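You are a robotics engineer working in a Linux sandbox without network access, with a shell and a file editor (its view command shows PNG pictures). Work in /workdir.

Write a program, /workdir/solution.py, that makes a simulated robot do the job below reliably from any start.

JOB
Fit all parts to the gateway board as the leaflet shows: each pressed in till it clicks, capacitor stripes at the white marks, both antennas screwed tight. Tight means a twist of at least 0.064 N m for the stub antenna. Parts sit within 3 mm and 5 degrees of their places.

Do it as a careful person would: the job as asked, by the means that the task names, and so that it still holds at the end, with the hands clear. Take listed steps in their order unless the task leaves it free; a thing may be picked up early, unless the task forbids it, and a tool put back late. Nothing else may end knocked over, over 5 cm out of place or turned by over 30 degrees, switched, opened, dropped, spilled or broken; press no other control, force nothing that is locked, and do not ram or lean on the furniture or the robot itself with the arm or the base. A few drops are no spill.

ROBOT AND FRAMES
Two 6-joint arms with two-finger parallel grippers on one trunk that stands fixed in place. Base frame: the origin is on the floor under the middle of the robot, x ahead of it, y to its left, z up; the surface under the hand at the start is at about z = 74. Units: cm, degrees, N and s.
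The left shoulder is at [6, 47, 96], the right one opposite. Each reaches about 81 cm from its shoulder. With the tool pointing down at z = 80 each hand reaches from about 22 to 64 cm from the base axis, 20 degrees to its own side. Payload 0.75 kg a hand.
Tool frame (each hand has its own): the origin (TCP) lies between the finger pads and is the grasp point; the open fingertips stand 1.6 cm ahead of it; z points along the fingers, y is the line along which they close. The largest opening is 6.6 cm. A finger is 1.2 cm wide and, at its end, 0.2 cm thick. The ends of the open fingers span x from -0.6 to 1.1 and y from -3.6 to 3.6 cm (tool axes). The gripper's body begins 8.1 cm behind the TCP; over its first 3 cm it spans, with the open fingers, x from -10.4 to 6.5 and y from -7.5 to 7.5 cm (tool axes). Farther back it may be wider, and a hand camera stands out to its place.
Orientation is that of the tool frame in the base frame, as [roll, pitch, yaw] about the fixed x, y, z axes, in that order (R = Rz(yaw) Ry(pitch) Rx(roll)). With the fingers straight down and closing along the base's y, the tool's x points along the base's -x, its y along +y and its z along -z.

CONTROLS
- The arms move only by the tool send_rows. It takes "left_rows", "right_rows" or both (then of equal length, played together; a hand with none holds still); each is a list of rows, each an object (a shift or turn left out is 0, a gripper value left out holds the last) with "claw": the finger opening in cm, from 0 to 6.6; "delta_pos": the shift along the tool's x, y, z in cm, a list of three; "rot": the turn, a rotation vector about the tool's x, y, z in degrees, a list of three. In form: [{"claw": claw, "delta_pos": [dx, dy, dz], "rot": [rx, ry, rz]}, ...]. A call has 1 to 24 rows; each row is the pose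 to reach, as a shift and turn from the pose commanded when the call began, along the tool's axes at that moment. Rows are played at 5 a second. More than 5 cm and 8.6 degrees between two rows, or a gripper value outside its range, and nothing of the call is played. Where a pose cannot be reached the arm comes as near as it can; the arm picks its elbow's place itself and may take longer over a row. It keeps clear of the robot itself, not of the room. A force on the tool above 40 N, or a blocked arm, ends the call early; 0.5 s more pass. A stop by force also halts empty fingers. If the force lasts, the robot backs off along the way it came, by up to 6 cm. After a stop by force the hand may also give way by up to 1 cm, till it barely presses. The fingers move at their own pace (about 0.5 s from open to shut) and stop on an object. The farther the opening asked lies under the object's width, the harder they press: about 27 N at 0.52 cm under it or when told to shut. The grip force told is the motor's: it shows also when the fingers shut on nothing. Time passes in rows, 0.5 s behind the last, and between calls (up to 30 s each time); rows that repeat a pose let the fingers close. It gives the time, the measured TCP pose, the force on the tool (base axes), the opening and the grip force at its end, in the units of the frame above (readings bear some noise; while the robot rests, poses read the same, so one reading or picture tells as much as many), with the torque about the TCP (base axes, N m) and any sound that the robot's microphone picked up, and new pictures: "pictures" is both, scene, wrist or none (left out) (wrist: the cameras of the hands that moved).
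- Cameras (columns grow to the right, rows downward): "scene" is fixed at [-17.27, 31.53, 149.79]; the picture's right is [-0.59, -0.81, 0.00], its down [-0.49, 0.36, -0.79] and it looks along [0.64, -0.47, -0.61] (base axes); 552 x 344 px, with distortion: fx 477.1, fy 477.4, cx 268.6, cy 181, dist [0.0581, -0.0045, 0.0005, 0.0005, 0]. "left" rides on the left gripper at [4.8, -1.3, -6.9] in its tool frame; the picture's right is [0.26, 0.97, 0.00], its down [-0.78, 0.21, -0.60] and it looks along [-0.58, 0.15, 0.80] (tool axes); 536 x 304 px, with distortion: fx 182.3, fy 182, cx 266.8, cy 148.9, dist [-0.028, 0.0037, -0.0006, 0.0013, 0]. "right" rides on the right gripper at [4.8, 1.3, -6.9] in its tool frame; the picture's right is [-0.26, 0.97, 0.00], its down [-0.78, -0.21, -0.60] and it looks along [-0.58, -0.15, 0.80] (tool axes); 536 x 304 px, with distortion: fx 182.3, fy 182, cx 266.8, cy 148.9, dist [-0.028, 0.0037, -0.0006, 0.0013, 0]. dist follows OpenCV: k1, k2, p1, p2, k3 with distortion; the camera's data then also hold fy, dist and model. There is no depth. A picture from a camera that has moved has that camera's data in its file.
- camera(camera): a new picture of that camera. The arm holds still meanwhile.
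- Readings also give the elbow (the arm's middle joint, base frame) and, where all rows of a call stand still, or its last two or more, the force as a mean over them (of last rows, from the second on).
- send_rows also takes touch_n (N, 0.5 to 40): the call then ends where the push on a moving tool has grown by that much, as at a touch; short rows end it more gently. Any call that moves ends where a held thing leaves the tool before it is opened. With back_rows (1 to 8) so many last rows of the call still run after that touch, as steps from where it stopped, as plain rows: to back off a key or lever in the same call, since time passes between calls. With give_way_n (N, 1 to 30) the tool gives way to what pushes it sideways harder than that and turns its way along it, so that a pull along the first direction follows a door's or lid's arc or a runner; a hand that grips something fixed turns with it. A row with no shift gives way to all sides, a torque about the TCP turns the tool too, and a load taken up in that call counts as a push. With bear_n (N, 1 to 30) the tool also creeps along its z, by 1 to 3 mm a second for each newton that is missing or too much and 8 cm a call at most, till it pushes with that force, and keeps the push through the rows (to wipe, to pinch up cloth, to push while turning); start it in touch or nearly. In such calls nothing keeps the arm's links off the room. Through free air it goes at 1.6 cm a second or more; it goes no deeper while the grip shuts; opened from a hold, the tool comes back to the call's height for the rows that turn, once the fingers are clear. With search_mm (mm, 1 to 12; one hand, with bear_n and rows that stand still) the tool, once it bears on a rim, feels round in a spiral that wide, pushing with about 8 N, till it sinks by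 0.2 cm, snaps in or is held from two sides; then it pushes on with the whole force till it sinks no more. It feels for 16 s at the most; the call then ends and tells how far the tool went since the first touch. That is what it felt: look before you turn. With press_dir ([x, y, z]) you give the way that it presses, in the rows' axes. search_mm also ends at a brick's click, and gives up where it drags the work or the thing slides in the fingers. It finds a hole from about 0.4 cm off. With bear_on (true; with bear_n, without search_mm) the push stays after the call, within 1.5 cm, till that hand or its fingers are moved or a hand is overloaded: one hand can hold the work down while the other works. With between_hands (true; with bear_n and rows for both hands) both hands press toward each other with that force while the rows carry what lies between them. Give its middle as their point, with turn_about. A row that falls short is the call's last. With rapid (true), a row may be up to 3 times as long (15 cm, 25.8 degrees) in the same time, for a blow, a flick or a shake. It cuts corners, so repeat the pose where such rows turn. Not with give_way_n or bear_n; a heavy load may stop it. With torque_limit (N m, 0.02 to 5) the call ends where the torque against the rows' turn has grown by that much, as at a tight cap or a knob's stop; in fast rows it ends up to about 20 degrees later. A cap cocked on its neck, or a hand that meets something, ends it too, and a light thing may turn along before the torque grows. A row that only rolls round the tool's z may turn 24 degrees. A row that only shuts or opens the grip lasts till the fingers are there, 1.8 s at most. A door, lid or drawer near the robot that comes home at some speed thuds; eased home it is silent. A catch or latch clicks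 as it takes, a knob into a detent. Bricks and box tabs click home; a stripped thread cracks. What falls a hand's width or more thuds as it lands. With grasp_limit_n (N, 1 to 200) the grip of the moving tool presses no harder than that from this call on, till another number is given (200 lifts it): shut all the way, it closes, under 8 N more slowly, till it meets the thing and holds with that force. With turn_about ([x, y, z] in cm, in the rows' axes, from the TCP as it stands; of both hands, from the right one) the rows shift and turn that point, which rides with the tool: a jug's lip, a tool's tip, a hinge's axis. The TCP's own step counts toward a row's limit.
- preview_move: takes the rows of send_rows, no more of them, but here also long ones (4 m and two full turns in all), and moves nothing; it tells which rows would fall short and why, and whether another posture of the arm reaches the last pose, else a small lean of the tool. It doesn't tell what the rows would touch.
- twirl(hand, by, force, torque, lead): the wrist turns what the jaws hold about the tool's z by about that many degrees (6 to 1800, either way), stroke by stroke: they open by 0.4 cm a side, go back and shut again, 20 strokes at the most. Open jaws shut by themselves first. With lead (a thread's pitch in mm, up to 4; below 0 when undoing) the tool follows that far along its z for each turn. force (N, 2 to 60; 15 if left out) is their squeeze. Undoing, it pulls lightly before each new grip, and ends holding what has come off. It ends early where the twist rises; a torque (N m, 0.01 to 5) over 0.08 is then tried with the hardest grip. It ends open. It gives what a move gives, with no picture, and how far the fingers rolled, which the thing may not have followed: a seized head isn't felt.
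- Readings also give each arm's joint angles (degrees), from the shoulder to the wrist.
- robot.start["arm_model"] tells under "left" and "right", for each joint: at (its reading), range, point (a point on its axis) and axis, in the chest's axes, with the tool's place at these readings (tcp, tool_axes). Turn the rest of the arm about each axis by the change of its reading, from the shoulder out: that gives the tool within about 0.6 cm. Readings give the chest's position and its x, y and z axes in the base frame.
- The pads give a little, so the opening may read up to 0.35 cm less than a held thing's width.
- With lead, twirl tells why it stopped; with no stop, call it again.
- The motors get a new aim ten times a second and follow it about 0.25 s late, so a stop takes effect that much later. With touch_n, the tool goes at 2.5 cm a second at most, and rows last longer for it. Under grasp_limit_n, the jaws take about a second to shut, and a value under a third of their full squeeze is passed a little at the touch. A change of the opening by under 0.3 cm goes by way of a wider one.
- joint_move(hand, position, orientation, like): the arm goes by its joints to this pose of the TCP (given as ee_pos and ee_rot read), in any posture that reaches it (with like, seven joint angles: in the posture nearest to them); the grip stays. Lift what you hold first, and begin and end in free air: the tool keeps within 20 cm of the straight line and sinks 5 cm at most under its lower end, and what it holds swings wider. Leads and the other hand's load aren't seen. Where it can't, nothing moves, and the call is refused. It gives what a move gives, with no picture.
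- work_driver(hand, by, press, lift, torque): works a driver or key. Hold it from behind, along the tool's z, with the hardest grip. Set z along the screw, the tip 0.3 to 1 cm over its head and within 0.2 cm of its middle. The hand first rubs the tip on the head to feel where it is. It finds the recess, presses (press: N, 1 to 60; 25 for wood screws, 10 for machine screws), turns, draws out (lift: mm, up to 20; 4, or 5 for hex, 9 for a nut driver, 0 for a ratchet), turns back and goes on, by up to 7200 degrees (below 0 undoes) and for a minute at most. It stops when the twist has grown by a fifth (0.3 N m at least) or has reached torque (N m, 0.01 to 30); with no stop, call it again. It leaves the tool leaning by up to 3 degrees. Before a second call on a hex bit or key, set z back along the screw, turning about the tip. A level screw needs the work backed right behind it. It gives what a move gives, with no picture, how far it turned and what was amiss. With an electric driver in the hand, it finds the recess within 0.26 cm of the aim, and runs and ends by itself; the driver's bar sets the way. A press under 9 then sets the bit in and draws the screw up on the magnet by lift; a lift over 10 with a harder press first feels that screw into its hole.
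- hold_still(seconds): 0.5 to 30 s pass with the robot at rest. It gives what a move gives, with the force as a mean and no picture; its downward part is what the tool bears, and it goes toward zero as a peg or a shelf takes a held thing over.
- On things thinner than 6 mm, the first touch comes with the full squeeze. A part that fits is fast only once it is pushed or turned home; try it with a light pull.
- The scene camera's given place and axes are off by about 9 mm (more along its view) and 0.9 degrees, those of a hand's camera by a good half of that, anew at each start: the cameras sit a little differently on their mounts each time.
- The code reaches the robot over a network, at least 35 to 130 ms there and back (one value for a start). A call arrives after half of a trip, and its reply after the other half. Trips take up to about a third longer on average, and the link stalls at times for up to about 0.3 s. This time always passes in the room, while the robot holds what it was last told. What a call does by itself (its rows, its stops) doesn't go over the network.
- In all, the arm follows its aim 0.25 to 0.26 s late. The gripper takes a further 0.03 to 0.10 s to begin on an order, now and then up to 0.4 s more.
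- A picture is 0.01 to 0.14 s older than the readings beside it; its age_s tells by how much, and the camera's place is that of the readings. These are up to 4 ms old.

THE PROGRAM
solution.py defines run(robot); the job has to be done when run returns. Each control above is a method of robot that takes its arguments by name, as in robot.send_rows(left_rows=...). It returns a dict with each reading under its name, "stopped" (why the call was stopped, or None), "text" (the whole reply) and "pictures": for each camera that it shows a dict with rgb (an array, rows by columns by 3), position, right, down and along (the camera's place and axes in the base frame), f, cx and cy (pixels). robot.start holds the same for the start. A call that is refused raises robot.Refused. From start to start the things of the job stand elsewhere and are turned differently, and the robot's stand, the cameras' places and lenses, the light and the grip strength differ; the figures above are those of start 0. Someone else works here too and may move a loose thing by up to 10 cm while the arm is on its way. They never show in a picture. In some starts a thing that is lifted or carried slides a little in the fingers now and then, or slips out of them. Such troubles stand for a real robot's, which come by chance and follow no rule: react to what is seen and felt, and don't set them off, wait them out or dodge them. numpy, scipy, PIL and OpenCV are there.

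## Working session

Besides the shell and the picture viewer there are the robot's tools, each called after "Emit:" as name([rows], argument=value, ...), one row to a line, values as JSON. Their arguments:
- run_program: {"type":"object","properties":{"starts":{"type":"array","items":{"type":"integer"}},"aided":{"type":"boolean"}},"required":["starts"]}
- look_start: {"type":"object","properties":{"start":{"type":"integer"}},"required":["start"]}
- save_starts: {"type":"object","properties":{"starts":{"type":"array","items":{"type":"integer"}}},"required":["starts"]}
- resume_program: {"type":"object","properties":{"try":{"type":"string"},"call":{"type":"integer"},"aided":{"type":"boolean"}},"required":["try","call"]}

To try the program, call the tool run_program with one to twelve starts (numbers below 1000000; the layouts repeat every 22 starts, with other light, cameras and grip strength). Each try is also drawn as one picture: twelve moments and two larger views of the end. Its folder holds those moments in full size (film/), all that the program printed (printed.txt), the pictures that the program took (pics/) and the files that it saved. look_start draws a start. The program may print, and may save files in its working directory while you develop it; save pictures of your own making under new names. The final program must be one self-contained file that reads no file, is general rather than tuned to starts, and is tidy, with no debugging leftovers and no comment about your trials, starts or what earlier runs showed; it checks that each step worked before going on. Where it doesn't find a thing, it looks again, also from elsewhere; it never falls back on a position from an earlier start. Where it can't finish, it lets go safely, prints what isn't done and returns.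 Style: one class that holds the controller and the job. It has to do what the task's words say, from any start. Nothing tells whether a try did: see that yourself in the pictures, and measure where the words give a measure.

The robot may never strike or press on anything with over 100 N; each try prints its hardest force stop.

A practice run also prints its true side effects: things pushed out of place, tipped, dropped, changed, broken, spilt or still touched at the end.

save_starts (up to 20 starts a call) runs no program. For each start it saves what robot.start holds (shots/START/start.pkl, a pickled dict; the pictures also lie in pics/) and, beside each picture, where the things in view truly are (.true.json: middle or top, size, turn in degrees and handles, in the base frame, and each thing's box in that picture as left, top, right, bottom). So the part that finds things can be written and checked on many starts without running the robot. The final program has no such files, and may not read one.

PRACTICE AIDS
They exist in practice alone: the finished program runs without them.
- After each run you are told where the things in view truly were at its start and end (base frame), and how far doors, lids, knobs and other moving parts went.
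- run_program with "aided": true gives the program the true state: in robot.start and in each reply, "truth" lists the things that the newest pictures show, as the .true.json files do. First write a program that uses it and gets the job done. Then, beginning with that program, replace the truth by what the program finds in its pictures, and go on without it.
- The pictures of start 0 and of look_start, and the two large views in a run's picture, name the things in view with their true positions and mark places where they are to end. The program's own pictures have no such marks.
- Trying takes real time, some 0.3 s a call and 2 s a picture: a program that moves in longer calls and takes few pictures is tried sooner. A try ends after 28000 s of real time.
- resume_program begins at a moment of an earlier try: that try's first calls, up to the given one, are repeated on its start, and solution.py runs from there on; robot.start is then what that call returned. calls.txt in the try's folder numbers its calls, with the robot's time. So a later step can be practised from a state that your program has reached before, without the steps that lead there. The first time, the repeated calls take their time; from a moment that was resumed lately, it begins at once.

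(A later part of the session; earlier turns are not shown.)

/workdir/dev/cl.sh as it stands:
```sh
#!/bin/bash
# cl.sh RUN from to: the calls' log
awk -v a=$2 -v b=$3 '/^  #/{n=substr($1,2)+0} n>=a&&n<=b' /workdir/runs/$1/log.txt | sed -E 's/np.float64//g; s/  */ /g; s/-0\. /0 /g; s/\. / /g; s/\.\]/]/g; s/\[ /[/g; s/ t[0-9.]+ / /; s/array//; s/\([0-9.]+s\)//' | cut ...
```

View /workdir/v/a.png

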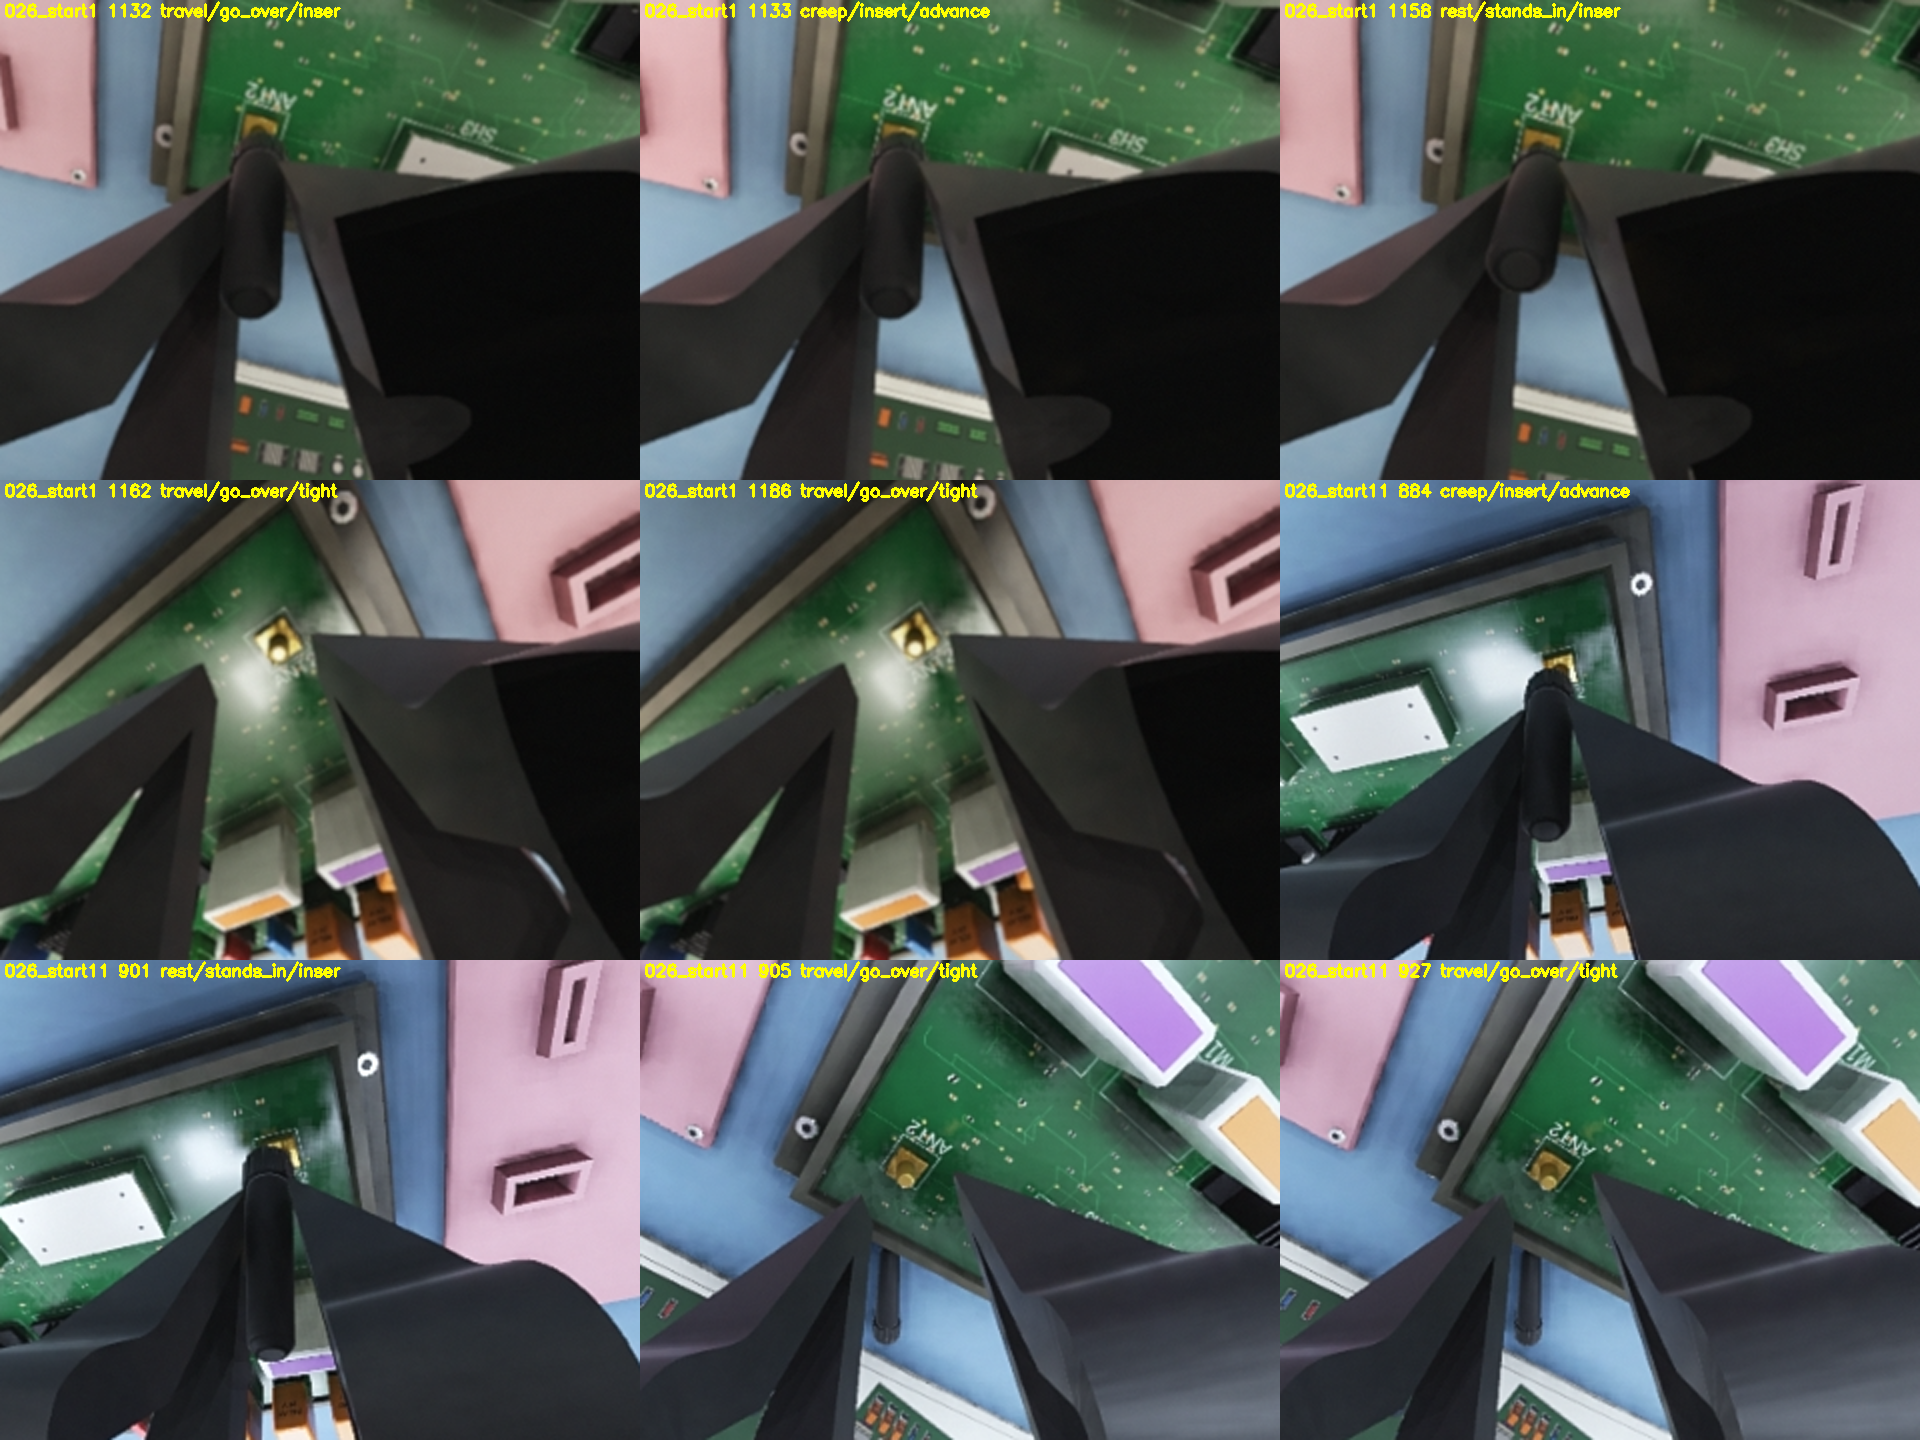

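```bash
cd /workdir/runs; grep -H "^PRESS_HOME antenna\|^FEEL_IN antenna" 02[0-6]*/log.txt | sed -E 's/ +/ /g; s/\/log.txt//' | cut -c1-130 | paste - - | cut -c1-210; cd ../dev; ./cl.sh 026_start3 226 304 200
```

```text
024_start3:FEEL_IN antenna True off [ 0.07 0.04 0.09 0.02 0.17 -0.1 ] depth 0.70 (0.0s)	024_start3:PRESS_HOME antenna True off [ 0.07 0.04 0.12 0.28 0.01 -0.12] (0.0s)
024_start3:FEEL_IN antenna True off [ 0.02 -0.07 0.18 -0.85 0.19 0.24] depth 0.70 (0.2s)	024_start3:PRESS_HOME antenna True off [ 0.06 -0.1 -0.06 -0.91 0.05 0.16] (0.0s)
024_start4:FEEL_IN antenna True off [-0.02 0.04 0.12 -0.09 -0.14 0.26] depth 0.70 (0.0s)	024_start4:PRESS_HOME antenna True off [ 0.05 0.06 0.13 -0.06 -0.64 0.43] (0.0s)
024_start7:FEEL_IN antenna True off [-0.02 0.1 0.35 -0.09 -0.31 0.38] depth 0.70 (0.0s)	024_start7:PRESS_HOME antenna True off [ 0. 0.15 0.08 -0.01 -0.62 0.62] (0.0s)
024_start9:FEEL_IN antenna True off [ 0.04 0.1 -0.06 -0.43 -0.21 0.33] depth 0.70 (0.0s)	024_start9:PRESS_HOME antenna False off [ 0.02 0.07 0.31 -0.93 0.09 0.27] (0.0s)
024_start9:FEEL_IN antenna True off [-0.02 -0.05 0.39 -0.28 0.06 -0.17] depth 0.70 (0.0s)	024_start9:PRESS_HOME antenna True off [ 0.07 -0.06 0.04 -0.26 -0.16 -0.15] (0.0s)
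026_start1:FEEL_IN antenna True off [ 0.04 0.04 0.01 -0.25 0.02 -0.29] depth 0.70 (0.0s)	026_start1:PRESS_HOME antenna True off [ 0.08 0.05 0.01 -0.25 0.02 -0.29] (0.0s)
026_start1:FEEL_IN antenna True off [ 0.08 0.01 0.38 -0.41 0.34 0.04] depth 0.70 (0.2s)	026_start1:PRESS_HOME antenna False off [ 0.09 0.01 0.37 -0.41 0.34 0.04] (0.0s)
026_start11:FEEL_IN antenna True off [-0.09 0.03 -0.02 0.42 0.8 0.13] depth 0.70 (0.0s)	026_start11:PRESS_HOME antenna True off [-0.14 0.06 -0.03 0.55 0.97 -0.02] (0.0s)
026_start11:FEEL_IN antenna True off [-0.03 0. 0.36 -1.04 0.46 -0.21] depth 0.70 (0.1s)	026_start11:PRESS_HOME antenna False off [ 0.03 0.07 0.41 -0.94 0.26 -0.21] (0.0s)
026_start4:FEEL_IN antenna True off [-0. -0.02 0.15 -0.22 0.23 -0.06] depth 0.70 (0.0s)	026_start4:PRESS_HOME antenna True off [ 0.04 -0. 0.15 -0.09 0.27 -0.04] (0.0s)
026_start4:FEEL_IN antenna True off [-0.06 -0.11 -0.1 -0.25 0.2 -0.11] depth 0.70 (0.1s)	026_start4:PRESS_HOME antenna True off [-0.06 -0.12 -0.1 -0.25 0.21 -0.21] (0.0s)
026_start6:FEEL_IN antenna True off [ 0.01 -0.01 0.25 0.2 -0.08 0. ] depth 0.70 (0.0s)	026_start6:PRESS_HOME antenna True off [ 0.09 0.06 0.08 0.26 -0.36 0.01] (0.0s)
026_start6:FEEL_IN antenna True off [ 0. -0.09 0.36 -0.1 0.19 0.15] depth 0.70 (0.0s)	026_start6:PRESS_HOME antenna True off [ 0.07 -0.07 -0.02 -0.03 -0.09 -0.14] (0.0s)
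026_start7:FEEL_IN antenna True off [ 0.03 -0.01 0.07 -0.51 -0.24 -0.21] depth 0.70 (0.1s)	026_start7:PRESS_HOME antenna True off [ 0.07 0.01 -0.06 -0.42 -0.3 -0.21] (0.0s)
026_start7:FEEL_IN antenna True off [-0.06 0.07 0.19 0.14 0.11 0.17] depth 0.70 (0.0s)	026_start7:PRESS_HOME antenna True off [-0. 0.09 0.18 0.05 0.07 0.26] (0.0s)
026_start8:FEEL_IN antenna True off [-0.1 -0.16 0.1 -0.67 -0.14 -0.2 ] depth 0.70 (0.2s)	026_start8:PRESS_HOME antenna True off [-0.1 -0.16 0.1 -0.67 -0.14 -0.2 ] (0.0s)
026_start8:FEEL_IN antenna True off [ 0.02 0.01 0.12 -0.27 0.3 0.16] depth 0.70 (0.0s)	026_start8:PRESS_HOME antenna True off [ 0.04 0.01 0.11 -0.27 0.3 0.16] (0.0s)
 #226 travel/look_from r [-18.6 -26.45 4.48] z [0.11 -0.18 -0.98] F [1 1 4] w 3.21 0.0 
 #227 rest/look_from r [-18.7 -26.5 4.46] z [0.1 -0.18 -0.98] F [-3 -1 -1] w 6.61 0.0 
 #228 travel/look_from r [-20.25 -30.45 5.83] z [0.2 0.35 -0.91] F [0 -2 4] w 6.61 0.1 right hand out of reach, approached as far as the arm can: row 18 (row 18: the arm would meet the robot's body; s
PERCEIVE relay [29.2 -47.5 75.7] up[0 0 1] m1.05 ex 
CHECKPOINT 228 relay [48.5 13.4 76 ] up[0 0 1] m1.06 cpu 83
 #229 travel/park r [-18.47 -28.25 15.19] z [0.03 0.3 -0.95] F [0 0 -6] w 6.61 0.0 
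 #230 travel/park r [-18.67 -27.49 23.68] z [-0.03 0.04 -1 ] F [0 0 -4] w 6.61 0.1 
 #231 travel/look_from l [0.21 34.57 3.82] z [0 -0.21 -0.98] F [-9 6 2] w 6.61 0.1 
 #232 travel/park r [-18.61 -27.35 23.5 ] z [-0.03 0.04 -1 ] F [1 -1 4] w 6.61 0.1 
 #233 travel/look_from l [1.03 35.3 8.49] z [-0.06 -0.19 -0.98] F [-11 6 1] w 6.61 0.1 
 #234 travel/look_from l [1.24 34.63 3.74] z [-0.1 -0.19 -0.98] F [-4 4 4] w 6.61 0.1 
PERCEIVE relay [48.5 13.3 76.2] up[0 0 1] m1.04 ex; purple radio card [43.8 14.5 76.5] up[-0.77 0.41 -0.48] m0.56 lean 
CHECKPOINT 234 relay [31.2 -11.2 75.6] up[0 0 1] m0.99 cpu 88
 #235 travel/park r [-18.74 -27.31 23.36] z [-0.03 0.04 -1 ] F [3 -1 3] w 6.61 0.1 
 #236 travel/look_from l [-16.46 9.81 3.4 ] z [0 -0.2 -0.98] F [-6 13 2] w 6.61 0.1 
 #237 travel/park r [-18.79 -27.3 23.31] z [-0.04 0.04 -1 ] F [-1 -2 1] w 6.61 0.1 
 #238 travel/look_from l [-16.79 10.61 8.49] z [0.06 -0.19 -0.98] F [5 -8 -4] w 6.61 0.1 
 #239 travel/look_from l [-17.32 9.86 3.34] z [0.1 -0.18 -0.98] F [0 1 4] w 6.61 0.1 
PERCEIVE relay [31.4 -11.3 75.7] up[0 0 1] m1.04 ex; red fuse [31.8 -23.8 74.2] up[0 1 0.05] m1.08; 4-way plug [58 -34.6 74.8] up[0.06 -0.28 0.96] m0.55 lean 
CHECKPOINT 239 red fuse [31.8 -23.8 74.2] up[0 1 0.05] m1.08 cpu 92
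 #240 travel/park l [-18.06 67 21.91] z [0.04 0 -1 ] F [8 -1 1] w 6.61 0.1 
 #241 travel/look_from r [-14.71 -5.62 4.68] z [-0.35 0.2 -0.92] F [-4 -3 2] w 6.61 0.1 
 #242 travel/look_from r [-15.25 -3.48 4.63] z [-0.18 -0.11 -0.98] F [-5 -5 3] w 6.61 0.1 
PERCEIVE red fuse [31.9 -23.8 74.2] up[0 1 0.05] m1.26 ex 
CHECKPOINT 242 red fuse [31.9 -23.8 74.2] up[0 1 0.05] m1.26 ex cpu 94
PLAN red fuse [31.9 -23.8 74.2] up[0 1 0.05] m1.26 ex -> right F1 more0 slant 37>50 w1.85+1.4 tip[0 0.12 1.27] y[-1 0 0] camup -0.6>0.8 
 #243 travel/go_over r [-16.71 -5.19 6.55] z [-0.38 0.21 -0.9 ] F [2 2 1] w 6.61 0.1 
 #244 travel/go_over r [-15.66 -5.41 3.55] z [-0.37 0.47 -0.8 ] F [-6 -2 2] w 6.61 0.1 
 #245 rest/pick r [-15.55 -5.53 4.94] z [-0.37 0.47 -0.8 ] F [7 3 -5] w 3.22 0.2 
 #246 creep/pick r [-15.39 -5.1 2.05] z [-0.35 0.48 -0.81] F [-2 -2 3] w 3.22 0.2 
 #247 creep/line_up r [-15.73 -5.02 3.07] z [-0.37 0.47 -0.8 ] F [1 1 -7] w 3.22 0.1 
 #248 creep/line_up r [-15.68 -4.89 4.12] z [-0.37 0.47 -0.8 ] F [-1 -2 -6] w 3.22 0.1 
 #249 creep/line_up r [-15.79 -4.87 5.21] z [-0.37 0.47 -0.8 ] F [-1 -2 -6] w 3.22 0.0 
 #250 creep/line_up r [-15.67 -4.85 6.41] z [-0.37 0.47 -0.8 ] F [0 -1 -5] w 3.22 0.1 
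 #251 creep/pick r [-15.32 -5 0.96] z [-0.35 0.48 -0.8 ] F [0 0 4] w 3.22 0.1 
 #252 creep/pick r [-15.59 -5.14 0.83] z [-0.36 0.47 -0.8 ] F [-5 -3 4] w 3.22 0.0 
 #253 creep/pick r [-15.64 -5.18 0.65] z [-0.36 0.47 -0.8 ] F [-5 -3 4] w 3.22 0.0 
 #254 creep/line_up r [-15.87 -5.23 1.84] z [-0.38 0.47 -0.8 ] F [-1 0 -6] w 3.22 0.0 
 #255 creep/line_up r [-15.69 -5.19 3.2 ] z [-0.37 0.47 -0.8 ] F [2 0 -6] w 3.22 0.0 
 #256 creep/line_up r [-15.77 -5.16 4.61] z [-0.37 0.47 -0.8 ] F [1 -1 -6] w 3.22 0.0 
 #257 creep/line_up r [-15.9 -5.19 5.98] z [-0.37 0.47 -0.8 ] F [0 0 -5] w 3.22 0.0 
 #258 rest/pick r [-16.1 -5.72 7.74] z [-0.37 0.47 -0.8 ] F [7 4 -4] w 0.81 0.0 
 #259 rest/let_go r [-16.4 -6.3 9.46] z [-0.37 0.47 -0.8 ] F [7 4 -6] w 3.2 0.1 
 #260 lift/let_go r [-16.76 -7.02 14.89] z [-0.37 0.47 -0.8 ] F [0 0 -6] w 3.2 0.2 
TROUBLE the red fuse is not gripped as it should be
CHECKPOINT 260 red fuse [31.9 -23.8 74.2] up[0 1 0.06] m1.26 cpu 95
 #261 travel/look_from r [-16.34 -6.12 4.63] z [0 0.21 -0.98] F [2 1 3] w 3.2 0.0 
 #262 rest/look_from r [-16.48 -6.27 6.21] z [0 0.22 -0.98] F [5 5 -4] w 6.6 0.0 
 #263 travel/look_from r [-17.15 -2.8 4.57] z [0.21 -0.35 -0.92] F [-4 -7 2] w 6.6 0.0 
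PERCEIVE red fuse [31.8 -23.8 74.2] up[0 1 0.05] m0.97 ex 
CHECKPOINT 263 red fuse [31.8 -23.8 74.2] up[0 1 0.05] m0.97 ex cpu 96
PLAN red fuse [31.8 -23.8 74.2] up[0 1 0.05] m0.97 ex -> right F1 more0 slant 37>50 w1.85+1.4 tip[0 0.12 1.27] y[-1 0 0] camup -0.6>0.8 
 #264 travel/go_over r [-15.37 -5.14 3.63] z [-0.36 0.48 -0.8 ] F [-2 0 4] w 6.6 0.2 
 #265 rest/pick r [-15.41 -5.12 4.88] z [-0.36 0.48 -0.8 ] F [6 4 -6] w 3.2 0.1 
 #266 creep/pick r [-15.57 -5.11 2.09] z [-0.36 0.47 -0.8 ] F [-4 -2 3] w 3.2 0.1 
 #267 creep/line_up r [-15.7 -5.03 3.21] z [-0.37 0.47 -0.8 ] F [-2 -2 -6] w 3.2 0.0 
 #268 creep/line_up r [-15.72 -4.91 4.29] z [-0.37 0.47 -0.8 ] F [0 -1 -7] w 3.2 0.1 
 #269 creep/line_up r [-15.64 -4.82 5.41] z [-0.37 0.47 -0.8 ] F [-1 -1 -6] w 3.2 0.1 
 #270 creep/line_up r [-15.52 -4.79 6.6 ] z [-0.37 0.47 -0.8 ] F [0 -2 -6] w 3.2 0.1 
 #271 creep/pick r [-15.29 -4.94 1.06] z [-0.35 0.48 -0.81] F [3 1 4] w 3.2 0.0 
 #272 creep/pick r [-15.57 -5.09 0.79] z [-0.36 0.47 -0.81] F [-5 -4 4] w 3.2 0.1 
 #273 creep/pick r [-15.61 -5.11 0.73] z [-0.36 0.47 -0.81] F [-4 -2 4] w 3.2 0.1 
 #274 creep/line_up r [-15.78 -5.15 2.01] z [-0.37 0.47 -0.8 ] F [0 0 -7] w 3.2 0.0 
 #275 creep/line_up r [-15.78 -5.14 3.36] z [-0.37 0.47 -0.8 ] F [0 0 -6] w 3.2 0.1 
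 #276 creep/line_up r [-15.8 -5.15 4.68] z [-0.37 0.47 -0.8 ] F [0 0 -6] w 3.2 0.1 
 #277 creep/line_up r [-15.88 -5.15 6.08] z [-0.37 0.47 -0.8 ] F [-1 -1 -5] w 3.2 0.0 
 #278 rest/pick r [-16.15 -5.68 7.8 ] z [-0.37 0.47 -0.8 ] F [7 4 -5] w 0.8 0.0 
 #279 rest/let_go r [-16.39 -6.24 9.53] z [-0.37 0.47 -0.8 ] F [7 3 -4] w 3.21 0.0 
 #280 lift/let_go r [-16.7 -6.78 14.93] z [-0.37 0.47 -0.8 ] F [0 0 -5] w 3.21 0.1 
TROUBLE the red fuse is not gripped as it should be
CHECKPOINT 280 red fuse [31.9 -23.8 74.2] up[0 1 0.06] m0.97 cpu 98
 #281 travel/look_from r [-16.45 -6.02 4.68] z [0 0.21 -0.98] F [1 -1 4] w 3.21 0.0 
 #282 rest/look_from r [-16.66 -6.08 6.19] z [0 0.21 -0.98] F [4 2 -5] w 6.6 0.0 
 #283 travel/look_from r [-17.16 -2.76 4.53] z [0.2 -0.35 -0.92] F [-4 -6 3] w 6.6 0.0 
PERCEIVE red fuse [31.8 -23.8 74.2] up[0 1 0.05] m0.89 ex 
CHECKPOINT 283 red fuse [31.8 -23.8 74.2] up[0 1 0.05] m0.89 ex cpu 100
PLAN_SNATCH red fuse [31.8 -23.8 74.2] up[0 1 0.05] m0.89 ex right cost 5.0 slant 2 y[1 0 0.02] w1.9 o2.7 
 #284 travel/go_over r [-17.43 -3.88 9.95] z [0.03 -0.16 -0.99] F [5 7 -2] w 6.6 0.1 
 #285 travel/go_over r [-15.86 -5.12 3.4 ] z [-0.02 0.03 -1 ] F [1 0 3] w 6.6 0.1 
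 #286 rest/pick r [-15.95 -5.21 4.83] z [-0.02 0.04 -1 ] F [4 5 -4] w 2.69 0.1 
 #287 creep/pick r [-15.82 -4.78 1.9 ] z [-0.02 0.04 -1 ] F [-3 -4 2] w 2.69 0.0 
 #288 creep/line_up r [-15.92 -4.79 3.07] z [-0.04 0.03 -1 ] F [0 -1 -5] w 2.69 0.1 
 #289 creep/line_up r [-15.82 -4.82 4.29] z [-0.03 0.03 -1 ] F [0 -1 -5] w 2.69 0.0 
 #290 creep/line_up r [-15.95 -4.69 5.45] z [-0.03 0.03 -1 ] F [0 0 -6] w 2.69 0.0 
 #291 creep/line_up r [-15.97 -4.69 6.72] z [-0.03 0.03 -1 ] F [-1 1 -5] w 2.69 0.0 
 #292 creep/pick r [-15.84 -4.94 0.74] z [-0.02 0.03 -1 ] F [0 0 3] w 2.69 0.1 
 #293 creep/pick r [-15.85 -4.93 0.59] z [-0.02 0.03 -1 ] F [-4 -4 4] w 2.69 0.0 
 #294 creep/pick r [-15.84 -4.93 0.51] z [-0.02 0.03 -1 ] F [-4 -4 4] w 2.69 0.0 
 #295 creep/line_up r [-16.18 -5.12 1.79] z [-0.03 0.03 -1 ] F [0 0 -6] w 2.69 0.1 
 #296 creep/line_up r [-16.08 -5.11 3.21] z [-0.03 0.02 -1 ] F [-1 -3 -5] w 2.69 0.0 
 #297 creep/line_up r [-16.13 -4.97 4.63] z [-0.04 0.03 -1 ] F [-3 -3 -2] w 2.69 0.1 
 #298 creep/line_up r [-16.11 -5.08 6.04] z [-0.03 0.03 -1 ] F [-1 -2 -5] w 2.69 0.0 
 #299 rest/pick r [-16.4 -5.52 7.75] z [-0.03 0.03 -1 ] F [5 6 -3] w 0.0 25.8 
 #300 rest/let_go r [-16.72 -5.94 9.55] z [-0.03 0.03 -1 ] F [3 5 -3] w 2.7 0.1 
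 #301 lift/let_go r [-17.16 -6.56 14.99] z [-0.03 0.03 -1 ] F [0 1 -6] w 2.7 0.1 
TROUBLE the red fuse is not gripped as it should be
CHECKPOINT 301 red fuse [31.9 -23.8 74.2] up[0 1 0.05] m0.89 cpu 100
 #302 travel/look_from r [-15.9 -7.01 4.36] z [0 0.41 -0.91] F [2 2 3] w 2.7 0.0 
 #303 rest/look_from r [-15.87 -7.16 6.03] z [0.01 0.41 -0.91] F [6 4 -5] w 6.6 0.1 
 #304 travel/look_from r [-17.19 -3.94 4.86] z [0.21 0 -0.98] F [-4 -5 2] w 6.6 0.1 
PERCEIVE red fuse [31.9 -23.8 74.1] up[0 1 0.06] m1.21 ex 
CHECKPOINT 304 red fuse [31.9 -23.8 74.1] up[0 1 0.06] m1.21 ex cpu 101
PLAN red fuse [31.9 -23.8 74.1] up[0 1 0.06] m1.21 ex -> right None more1 slant 3>3 w1.85+1.4 tip[0 0 1.27] y[-1 0 0] camup 0.1>0.1 
```

```bash
cd /workdir/runs; grep -h "out of reach\|fell short\|falls short" 0*/log.txt | sed -E 's/.*(right|left) hand out/\1 hand out/' | cut -c1-330 | sort | uniq -c | sort -rn | head; grep -c "out of reach" 02*/log.txt | grep -v ":0"; grep -h "^  #22[6-9]" 026_start3/log.txt | cut -c1-500; cat ../dev/dbg.py | head -120
```

```text
      4 right hand out of reach, approached as far as the arm can: row 1 (row 1: the arm would meet the robot's body; short by 1.7 cm and 3.0 degrees) | stops so far: 2, the hardest at 44 N
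      3 right hand out of reach, approached as far as the arm can: row 1 (row 1: the arm would meet the robot's body; short by 1.9 cm and 3.0 degrees) | stops so far: 2, the hardest at 44 N
      2 right hand out of reach, approached as far as the arm can: row 2 (row 2: joint 4 at its end (1 is at the shoulder); short by 0.7 cm and 3.0 degrees)
      2 right hand out of reach, approached as far as the arm can: row 1 (row 1: the arm would meet the robot's body; short by 2.1 cm and 3.0 degrees) | stops so far: 2, the hardest at 44 N
      2 right hand out of reach, approached as far as the arm can: row 1 (row 1: joint 4 at its end (1 is at the shoulder); short by 1.9 cm and 6.0 degrees)
      2 right hand out of reach, approached as far as the arm can: row 1 (row 1: joint 4 at its end (1 is at the shoulder); short by 0.7 cm and 4.0 degrees)
      2 right hand out of reach, approached as far as the arm can: row 1 (row 1: joint 4 at its end (1 is at the shoulder); short by 0.5 cm and 2.0 degrees) | stops so far: 1, the hardest at 40 N
      1 right hand out of reach, approached as far as the arm can: row 9 (row 9: the arm would meet the robot's body; short by 2.2 cm and 0.0 degrees) | stops so far: 1, the hardest at 40 N
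      1 right hand out of reach, approached as far as the arm can: row 9 (row 9: the arm would meet the robot's body; short by 1.2 cm and 3.0 degrees)
      1 right hand out of reach, approached as far as the arm can: row 9 (row 9: the arm is stretched; short by 1.1 cm and 3.0 degrees) | stops so far: 1, the hardest at 40 N
021_start2/log.txt:21
021_start5/log.txt:34
025_start0/log.txt:1
025_start12/log.txt:23
026_start1/log.txt:12
026_start10/log.txt:33
026_start3/log.txt:1
026_start6/log.txt:3
  #226 t520.2 travel/look_from r [-18.6  -26.45   4.48] z [ 0.11 -0.18 -0.98] F [1. 1. 4.] w 3.21 0.0  
  #227 t521.5 rest/look_from r [-18.7  -26.5    4.46] z [ 0.1  -0.18 -0.98] F [-3. -1. -1.] w 6.61 0.0  
  #228 t525.8 travel/look_from r [-20.25 -30.45   5.83] z [ 0.2   0.35 -0.91] F [ 0. -2.  4.] w 6.61 0.1  right hand out of reach, approached as far as the arm can: row 18 (row 18: the arm would meet the robot's body; short by 1.6 cm and 0.0 degrees)
  #229 t530.6 travel/park r [-18.47 -28.25  15.19] z [ 0.03  0.3  -0.95] F [ 0. -0. -6.] w 6.61 0.0  
# ---- development harness
import pickle,time,sys,traceback,io,os
np.set_printoptions(precision=2,suppress=True,linewidth=200)
LOGF=open('log.txt','w'); VIEWS=[]; CALLS=[]; T0=time.time(); BASE=[0]; LIMIT=[2400]
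def log(*a): print(*a,file=LOGF,flush=True)
def extra(text): return ' | '.join(l for l in text.split('\n') if not l.startswith(('left_','right_','chest','clock','left joints','right joints','truth')))[:300]
class Spy:
    def __init__(s,r): s._r=r; s.start=r.start; s.Refused=r.Refused; s.truth=r.start.get('truth')
    def __getattr__(s,name):
        f=getattr(s._r,name)
        def g(**k):
            r=f(**k)
            if r.get('truth'): s.truth=r['truth']
            CALLS.append((name,k,{a:b for a,b in r.items() if a not in('pictures','truth')}))
            return r
        return g
class Pk(pickle.Pickler):
    def persistent_id(s,o): return o.name if isinstance(o,Record) and any(o is k for k in MODELS) else None
class Up(pickle.Unpickler):
    def persistent_load(s,n): return [k for k in MODELS if k.name==n][0]
def dumps(o): b=io.BytesIO(); Pk(b).dump(o); return b.getvalue()
def state(s):
    d={k:v for k,v in vars(s).items() if k not in('robot','reply') and not callable(v)}
    d['arms']={h:Record(**{**vars(a),'masks':{}}) for h,a in s.arms.items()}; return d
def ncall(): return len(CALLS)+BASE[0]
def checkpoint(s,note=''):
    os.makedirs('st',exist_ok=True); open(f'st/{ncall()}.pkl','wb').write(dumps(state(s))); log('CHECKPOINT',ncall(),note,'cpu',round(time.process_time()))
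def restore(s,path):
    vars(s).update(Up(open(path,'rb')).load()); BASE[0]=int(os.path.basename(path)[:-4]); s.take(s.robot.start)
def rel(s,T): return inverse(s.station)@T
def hook(A):
    take=A.take; vo=A.view_of
    def t(s,r):
        take(s,r)
        if CALLS:
            n,k,_=CALLS[-1]; h=k.get('hand') or ('left' if 'left_rows' in k else 'right'); a=s.arms[h]; T=s.tool(h)
            if a.held: T=T@a.held.in_hand
            if s.station is not None: T=inverse(s.station)@T
            o={x:y for x,y in k.items() if x not in('hand','left_rows','right_rows','position','orientation','like','pictures')}
            fr=sys._getframe(1); who=[]
            while fr and len(who)<4:
                if fr.f_code.co_name not in('send','t','w','follow','moved','refit','adv'): who.append(fr.f_code.co_name)
                fr=fr.f_back
            log(f"  #{ncall()} t{r['clock']} {who[0]}/{who[1] if len(who)>1 else ''} {h[0]}{'*' if a.held else ''}",T[:3,3],'rv' if a.held else 'z',turn_vector(T[:3,:3]).round(1) if a.held else T[:3,2],'F',a.force.round(0),'w',a.width,r[h+'_finger_force'],o or '',extra(r['text']))
        return r
    def v(s,h):
        w=vo(s,h); a=s.arms[h]; VIEWS.append(dict(n=ncall(),hand=h,rgb=cv2.imencode('.png',w.rgb.astype(np.uint8))[1].tobytes(),tool=w.tool,camera=w.camera,lens=w.lens,q=w.q,width=w.width,truth=s.reply.get('truth'),tag='/'.join(f.name for f in traceback.extract_stack()[-2:-9:-1] if f.name not in('send','follow','w','adv')),gains=w.gains,station=s.station,leaflet=s.leaflet,mount=a.mount,parts=dumps(s.parts)))
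        if len(VIEWS)%50==0: flush_views()
        return w
    A.take=t; A.view_of=v
    def wrap(name,show):
        f=getattr(A,name,None)
        if f is None: return
        def w(s,*a,**k):
            t0=time.process_time(); r=f(s,*a,**k); log(name.upper(),show(s,r,*a),'(%.1fs)'%(time.process_time()-t0)); return r
        setattr(A,name,w)
    pd=lambda s,p:f"{p.kind.name} {middle_of(p.kind,p.place).round(1)} up{p.place[2,:3]} m{p.match:.2f}{' ex' if p.examined else ''}{'' if p.flat else ' lean'}"
    wrap('perceive',lambda s,r,*a:'; '.join(pd(s,p) for p in r))
    wrap('plan',lambda s,c,p,*a:pd(s,p)+(' NONE' if c is None else f" -> {c.hand} {c.socket} more{c.more} slant {slant((p.place@c.hold)[:3,2]):.0f}>{slant((c.goal@c.hold)[:3,2]):.0f} w{c.width:.2f}+{c.opening-c.width:.1f} tip{apply(c.hold,FINGERTIP)} y{c.hold[:3,1]} camup {(p.place@c.hold)[2,0]:.1f}>{(c.goal@c.hold)[2,0]:.1f}"))
    wrap('sight_socket',lambda s,r,p,c,v:f"seat {rel(s,r)[:3,3]} fix {difference(r,s.goal_of(p,c))[:3]} part-seat {difference(s.place_of(p),r)}")
    rh=A.refit_held
    def refit(s,h,view,*a,**k):
        p=s.arms[h].held; b=p.in_hand; r=rh(s,h,view,*a,**k); L=pose(p.kind.height/2*EZ); log('REFIT %d'%r,difference(p.in_hand@L,b@L),getattr(p,'stripe','')); return r
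    A.refit_held=refit
    def note(s,t): log('TROUBLE',t)
    A.note=note
    ad=A.advance
    def adv(s,p,*a):
        checkpoint(s,pd(s,p)+' t%d'%s.reply['clock'])
        return ad(s,p,*a)
    A.advance=adv
    wrap('feel_in',lambda s,r,p,h,seat,d,sp:f"{p.kind.name} {r} off {difference(s.place_of(p),seat)} depth {d:.2f}")
    wrap('press_home',lambda s,r,p,h,seat:f"{p.kind.name} {r} off {difference(s.place_of(p),seat)}")
    wrap('plan_snatch',lambda s,c,p:pd(s,p)+(' NONE' if c is None else f" {c.hand} cost {c.cost:.1f} slant {slant((p.place@c.hold)[:3,2]):.0f} y{c.hold[:3,1]} w{c.width:.1f} o{c.opening:.1f}"))
    wrap('stroke',lambda s,r,*a:([round(100*t) for t in r[0]],r[1]))
    wrap('plan_strokes',lambda s,k,p:(checkpoint(s,'strokes'),p.socket,k.hand,round(slant(k.hold[:3,2])),np.ptp(k.angles),k.width)[1:])
    wrap('press_top',lambda s,r,p:(p.kind.name,p.fast,s.sounds))
    wrap('stands_in',lambda s,r,*a:r)
    wrap('search',lambda s,r,*a:a[1:])
hook(GatewayAssembler)
def flush_views():
    i=(len(VIEWS)-1)//50; pickle.dump(VIEWS[i*50:],open(f'views{i:02d}.pkl','wb'))
    if len(VIEWS)%50==0:
        for d in VIEWS: d.clear()
def dump(s):
    if len(VIEWS)%50: flush_views()
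    pickle.dump(CALLS,open('calls.pkl','wb')); checkpoint(s,'end')
    log('real',time.time()-T0,'cpu',time.process_time(),'mem',__import__('resource').getrusage(0).ru_maxrss//1000); print('t',s.reply['clock'],'seated',len(s.seated()))
```

```bash
cd /workdir/src; cat n_calibrate.py; sed -n 1,125p b_model.py
```

```text
    # ------------------------------------------------------------ pictures and calibration

    def view_of(self, hand):
        """The hand camera's picture in the last reply."""
        arm, picture = self.arms[hand], self.reply["pictures"][hand]
        view = Record(hand=hand, rgb=picture["rgb"].astype(np.float32), lens=lens_of(picture), q=arm.q.copy(),
                      width=arm.width)
        self.place_view(view)
        return view

    def place_view(self, view):
        """Gives a view its camera pose and finger mask by the present calibration."""
        arm = self.arms[view.hand]
        view.tool = self.tool_at(view.hand, view.q)
        view.camera = view.tool @ arm.mount
        key = (round(view.width, 1), len(arm.mount_fits))
        if key not in arm.masks:
            arm.masks[key] = finger_distance(view.lens, view.rgb.shape, arm.mount, key[0])
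        view.finger_distance = arm.masks[key]
        view.gains = (MAT_COLOUR / np.median(arm.mat_colours or [MAT_COLOUR], 0)).astype(np.float32)
        view.scenery = scenery_of(view, self.station, self.leaflet)
        bench = view.rgb[::4, ::4][(view.scenery[::4, ::4] == 0) & (view.finger_distance[::4, ::4] > 5)]
        mat = bench[(bench[:, 2] > 1.15 * bench[:, 0]) & (bench[:, 1] > 1.05 * bench[:, 0])]
        if len(mat) > 500:
            arm.mat_colours.append(np.median(mat, 0) / np.median(mat[:, 1]))

    def viewpoint(self, hands, target, distances, dislike, ignore=None):
        """The hand and joint readings that best show a point; dislike rates sight lines and joint readings."""
        options = []
        for hand in hands:
            arm = self.arms[hand]
            for rank, distance in enumerate(distances):
                tools = pose(target - ATTITUDES @ (arm.mount[:3, 3] + distance * SIGHT[hand]), ATTITUDES)
                q, room = self.posture(hand, tools)
                tools, q, room = tools[room > 0], q[room > 0], room[room > 0]
                cost = (dislike(tools[:, :3, :3] @ SIGHT[hand], q) + 8 * rank + 0.04 * np.abs(q - arm.q).sum(1)
                        + np.maximum(8 - room, 0))
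                options += zip(cost, [hand] * len(q), q, tools)
        options.sort(key=lambda option: option[0])
        obstacles = self.obstacles()
        screens = [(o.body, o.place) for o in self.obstacles(ignore) if np.linalg.norm(
            np.clip(target, o.low, o.high) - target) < 8]
        for _, hand, q, tool in options[:250]:
            eye = (tool @ self.arms[hand].mount)[:3, 3]
            if (clearance(tool[None], *self.hand_points(hand, OPEN), obstacles, 1.2)[0] >= 1.2
                    and nearest_entry(screens, eye, (target - eye)[None])[0] > 0.97):
                return hand, q
        raise Trouble("no hand can look there")

    def look_from(self, hand, q):
        self.use(hand)
        view = self.travel(hand, q, look=self.arms[hand].claw == OPEN)
        return view or self.rest(hand, OPEN, look=True)

    def scene_view(self):
        picture = self.robot.camera(camera="scene")["pictures"]["scene"]
        axes = np.c_[picture["right"], picture["down"], picture["along"]]
        return Record(rgb=picture["rgb"].astype(np.float32), lens=lens_of(picture),
                      camera=pose(picture["position"], axes))

    def locate_station(self):
        """Finds the board, its trays and the leaflet roughly, with the arms out of the way."""
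        for hand in HANDS:
            self.swing(hand, PARKED)
        view = self.scene_view()
        self.station, value = max((find_station(view, self.rng) for _ in range(2)), key=lambda found: found[1])
        if value < 0.55:
            raise Trouble("the board is not in sight")
        mat = apply(inverse(view.camera) @ self.station, grid((-12, 13), range(-44, 45, 4), TABLE_LEVEL))
        view.rgb *= balance(np.median(sample(view.rgb, project(view.lens, mat)), 0))
        self.leaflet = max((find_leaflet(view, self.station, self.rng) for _ in range(2)), key=lambda f: f[1])[0]

    def calibrate_arm(self, hand, targets):
        """Looks at the station in many postures of the wrist, and fits the arm's model to what it sees."""
        arm = self.arms[hand]
        tried = [np.full(6, 999.0)]

        def dislike(sights, q):
            apart = np.linalg.norm((q[:, None] - tried) * [1, 1, 1, 1, 1, 0.4], axis=2).min(1)
            return np.maximum(slant(sights) - (40 if arm.board_fits else 20), 0) - 0.5 * np.minimum(apart, 80)

        for target in targets:
            known = len(arm.board_fits)
            distances = (17, 21, 25, 30, 36) if known > 1 else (26, 31, 36)
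            _, q = self.viewpoint([hand], apply(self.station, target), distances, dislike)
            tried.append(q)
            view = self.look_from(hand, q)
            if len(arm.mount_fits) < 2:
                self.learn_mount(view)
            spread = (2, 2, 1, 3, 3, 4) if known == 0 else (1, 1, 0.7, 2, 2, 2.5) if known < 3 else (0.3,) * 3 + (0.7,) * 3
            self.learn_board(view, spread)
        if len(arm.board_fits) < 3 or not arm.mount_fits:
            raise Trouble("the %s arm could not be calibrated" % hand)

    def sweep(self, spots, distance):
        """Takes pictures from this distance until all these spots of the bench have been seen."""
        views = []
        spots = spots[np.argsort(spots[:, 1] + 0.3 * spots[:, 0])]
        while len(spots):
            near = np.linalg.norm((spots - spots[0]) * [1, 0.6, 1], axis=1) < 0.55 * distance
            spin = self.rng.uniform(0, 6, 2)

            def dislike(sights, q):
                return 0.6 * np.abs(slant(sights) - 20) + sights[:, :2] @ spin

            try:
                view = self.look_from(*self.viewpoint(HANDS, spots[near].mean(0), distance + np.array([0, 4, 8]), dislike))
            except (Trouble, self.robot.Refused):
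                spots = spots[~near]
                continue
            views.append(view)
            rays = spots - view.camera[:3, 3]
            covered = shows(view, spots, 14) & (slant(unit(rays)) < 52) & (np.linalg.norm(rays, axis=1) < 1.5 * distance)
            spots = spots[~covered] if covered[near].any() else spots[~near]
        return views

    def bench_spots(self):
        """A grid over the part of the bench where loose things can lie."""
        local = grid(np.arange(-30, 25, 3), np.arange(-57, 58, 3), TABLE_LEVEL + 1)
        spots = apply(self.station, local[(np.abs(local[:, :2]) > (8, 13)).any(1)])
        behind = apply(inverse(self.leaflet), spots)
        return spots[(spots[:, 0] > 21) & ((behind[:, 0] < -1) | (np.abs(behind[:, 1]) > 23))]

    def learn_mount(self, view):
        """Uses the fingers' outlines in a picture for the calibration."""
        arm = self.arms[view.hand]
        fit = measure_mount(view, MOUNT[view.hand], self.rng)
        if fit:
            arm.mount_fits.append(Record(camera=fit.camera, weight=weight_root(fit.information, (0.1,) * 3 + (0.2,) * 3)))
            self.calibrate()
        return fit

    def learn_board(self, view, spread):
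        """Uses the board's print in a picture for the calibration; tells whether it was recognised."""
        self.place_view(view)
        back = inverse(self.station)
        fit = measure_board(view, back @ view.camera, spread, self.board_blockers(), self.rng)
        if fit.found < 50 or fit.found < 0.6 * fit.tried:
            return False
        self.arms[view.hand].board_fits.append(
            Record(q=view.q, camera=fit.camera, weight=weight_root(fit.information, (0.03,) * 3 + (0.08,) * 3)))
        self.calibrate()
        self.place_view(view)
        return True

    def board_blockers(self):
        back = inverse(self.station)
        near = [(part.kind.hull, back @ self.place_of(part)) for part in self.parts]
        return [(body, np.eye(4)) for body in FIXTURES] + [b for b in near if (np.abs(b[1][:2, 3]) < (14, 20)).all()]

    def calibrate(self):
        """Fits the station's place and each arm's joint offsets, base and camera mount to all measurements."""
        def unpack(x):
            station = nudged(self.station, np.insert(x[..., :3], [2, 2, 2], 0, axis=-1))
            return station, {hand: (p[..., :6], base_pose(hand, p[..., 6:12]), nudged(MOUNT[hand], p[..., 12:]))
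                             for hand, p in zip(HANDS, (x[..., 3:21], x[..., 21:]))}

        def errors(x):
            station, arms = unpack(x)
            parts = [x[:, :3] / 30, x[:, 3:] / np.tile(CALIBRATION_SPREAD, 2)]
            for hand, (offsets, base, mount) in arms.items():
                parts += [difference(mount, fit.camera) @ fit.weight.T for fit in self.arms[hand].mount_fits]
                parts += [difference(inverse(station) @ base @ forward(hand, fit.q + offsets) @ mount, fit.camera)
                          @ fit.weight.T for fit in self.arms[hand].board_fits]
            return np.hstack(parts)

        x = least_errors(errors, np.r_[np.zeros(3), self.calibration], 5)
        station, arms = unpack(x)
        self.leaflet = station @ inverse(self.station) @ self.leaflet
        self.station, self.calibration = station, x[3:]
        for hand, arm in self.arms.items():
            arm.offsets, arm.base, arm.mount = arms[hand]

# ---------------------------------------------------------------- convex solids

def solid(vertices, material=None):
    """A convex body: its corners, face planes and edges with the two faces that meet there."""
    vertices = np.asarray(vertices, float)
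    hull = ConvexHull(vertices)
    same = np.abs(hull.equations[:, None] - hull.equations).max(2) < 1e-6
    first, face = np.unique(same.argmax(1), return_inverse=True)
    edges = [(*np.delete(corners, k), face[i], face[j])
             for i, corners in enumerate(hull.simplices)
             for k, j in enumerate(hull.neighbors[i]) if face[i] < face[j]]
    edges = np.array(edges)
    return Record(vertices=vertices[hull.vertices], planes=hull.equations[first], lines=vertices[edges[:, :2]],
                  sides=edges[:, 2:], triangles=vertices[hull.simplices], material=material)


def block(x, y, z, material=None):
    """A box; a single number stands for a length centred on zero."""
    x, y, z = ((-s / 2, s / 2) if np.isscalar(s) else s for s in (x, y, z))
    return solid([(a, b, c) for a in x for b in y for c in z], material)


def rod(diameter, z, material=None, at=(0, 0), sides=20):
    """An upright cylinder, or a cone if two diameters are given."""
    a = np.arange(sides) * 2 * np.pi / sides
    return solid([(at[0] + d / 2 * np.cos(t), at[1] + d / 2 * np.sin(t), h)
                  for d, h in zip(np.broadcast_to(diameter, 2), z) for t in a], material)


def entry(body, origin, rays):
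    """After how many ray lengths each ray enters the body; infinite where it misses."""
    slope = rays @ body.planes[:, :3].T
    height = body.planes[:, :3] @ origin + body.planes[:, 3]
    reach = -height / np.where(np.abs(slope) < 1e-9, 1e-9, slope)
    inward = slope < -1e-9
    enter = np.where(inward, reach, 0).max(-1)
    return np.where(enter < np.where(inward, np.inf, reach).min(-1), enter, np.inf)


def nearest_entry(bodies, origin, rays):
    """As entry, for the first of several bodies, each given with its pose."""
    nearest = np.full(rays.shape[:-1], np.inf)
    for body, place in bodies:
        back = inverse(place)
        nearest = np.minimum(nearest, entry(body, apply(back, origin), rays @ back[:3, :3].T))
    return nearest


def outline(body, eye):
    """Which of the body's edges form its outline as seen from this point."""
    facing = body.planes[:, :3] @ eye + body.planes[:, 3] > 0
    return facing[body.sides[:, 0]] != facing[body.sides[:, 1]]


# ---------------------------------------------------------------- the robot

UPPER_ARM, FOREARM, HAND_LENGTH = 30.587, 30.0, 19.975
SHOULDER = {"left": np.array([6.0, 47.0, 96.0]), "right": np.array([6.0, -47.0, 96.0])}
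TOOL_AXES = np.array([[0, 0, 1.0], [0, 1, 0], [-1, 0, 0]])
JOINT_LOW = np.array([-170, -165, 14, -168, -98, -168])
JOINT_HIGH = np.array([170, -8, 155, 168, 120, 168])
JOINT_ZERO = np.array([0, 78.78, 11.2, 0, 0, 0])
JOINT_SIGN = {"left": np.array([-1, 1, 1, -1, 1, -1]), "right": np.ones(6)}
MIRROR = np.diag([1.0, -1.0, 1.0])
CAMERA_AXES = turn([-25.68, -33.365, 100.8])
MOUNT = {"right": pose([4.8, 1.27, -6.95], CAMERA_AXES),
         "left": pose([4.8, -1.27, -6.95], MIRROR @ CAMERA_AXES @ np.diag([-1.0, 1, 1]))}
JOINT_STIFFNESS = np.array([200, 230, 200, 100, 110, 30])  # N m per radian
JOINT_LEVERS = np.array([1, 1, 1, 0.3, 0.4, 0.2])  # roughly, cm at the tool per degree
OPEN = 6.6
PARKED = np.array([0.0, -100.0, 115.0, 0.0, 75.0, 0.0])
TUCKING = np.array([0, 1, 1, 0, 0, 0])
TABLE_HEIGHT = 74.0
# How uncertain an arm is at the start: joint offsets, shift and turn of its base and of its camera.
CALIBRATION_SPREAD = (0.1, 0.4, 0.4, 3.0, 2.0, 3.0, 0.5, 0.5, 0.3, 0.35, 0.35, 0.8) + (0.55,) * 3 + (0.45,) * 3
# How far each joint trails its command: constant, by the weight it bears, by its direction of travel, by both.
LAG_PRIOR = np.array([[0, 0, -0.23, 0], [-0.2, 1.5, -0.07, -0.7], [0.1, 0.4, -0.47, 0.2], [0, 0.55, -0.1, 0],
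                      [0.05, 0.2, -0.03, 0], [0, 0, -0.22, 0]])

# The finger on the tool's +y side, with y counted from its gripping face.
FINGER_EDGES = np.array([[[0.85, 0.236, 1.48], [1.499, 1.634, -1.76]],
                         [[-2.411, 0.632, -4.75], [-0.253, 0.033, 1.17]],
                         [[0.055, 0.0, 1.52], [0.686, 0.01, 1.55]]])
FINGER_SHAPE = (
    [(-0.1, 0, 1.55), (0.8, 0, 1.58), (0.84, 0.2, 1.58), (-0.1, 0.2, 1.55)]
    + [(x, y, -3.5) for x in (-1.96, 1.85) for y in (0.5, 2.39)],
    [(x, y, z) for x, z in ((1.85, -3.5), (2.7, -4.7), (2.95, -5.5), (2.7, -6.3), (1.8, -8.1), (-2.2, -8.1),
                            (-2.96, -6.3), (-1.96, -3.5)) for y in (0.15 - z / 10, 2.6)])
FINGERS = [(solid(np.array(shape) * [1, side, 1]), side) for side in (1, -1) for shape in FINGER_SHAPE]
BRACKET = solid([(x, y, z) for x, z in ((-2, -11.5), (-6.3, -11.5), (-10.4, -9.6), (-11.3, -12), (-2, -14))
                 for y in (-2.3, 2.3)])
RAIL = block(4.4, 15.0, (-11.5, -8.1))
PLINTH = block((-20, 18.5), 160, (0, 85))
# Where in the tool's frame the hand camera has a free sight, between the open fingers.
SIGHT = {"right": unit(np.array([-0.42, -0.11, 1])), "left": unit(np.array([-0.42, 0.11, 1]))}
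# Tool orientations to choose from: a lean in any direction, and any spin about the tool's own axis.
ATTITUDES = np.array([about(EZ, heading) @ about(EY, lean) @ about(EZ, spin - heading) @ DOWN
                      for lean in (0, 12, 24, 36, 48) for heading in range(0, 360 if lean else 1, 30)
                      for spin in range(0, 360, 30)])


def skin(body, spacing):
    """Points spread over a body's surface, its corners among them."""
    points = [body.vertices, along_lines(body.lines, spacing / 2)[0]]
    for a, b, c in body.triangles:
        n = int(2 * max(np.linalg.norm(b - a), np.linalg.norm(c - a)) / spacing) + 1
        s, t = np.mgrid[0:n + 1, 0:n + 1].reshape(2, -1) / n
        points.append((a + np.outer(s, b - a) + np.outer(t, c - a))[s + t <= 1])
    points = np.concatenate(points)
    first = np.unique(np.floor(points / spacing), axis=0, return_index=True)[1]
    return points[np.union1d(first, np.arange(len(body.vertices)))]


def finger_skin():
    fine = skin(FINGERS[0][0], 0.35)
    coarse = np.r_[skin(FINGERS[0][0], 0.8), skin(FINGERS[1][0], 1.3)]
    return np.r_[fine[fine[:, 2] > 0], coarse[coarse[:, 2] <= 0]]


FINGER_SKIN = finger_skin()
BODY_SKIN = np.r_[skin(BRACKET, 1.8), skin(RAIL, 1.8)]
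CAMERA_SKIN = skin(block(1.8, 1.8, (-1.9, 0)), 1.0)


def hand_skin(mount, width):
```

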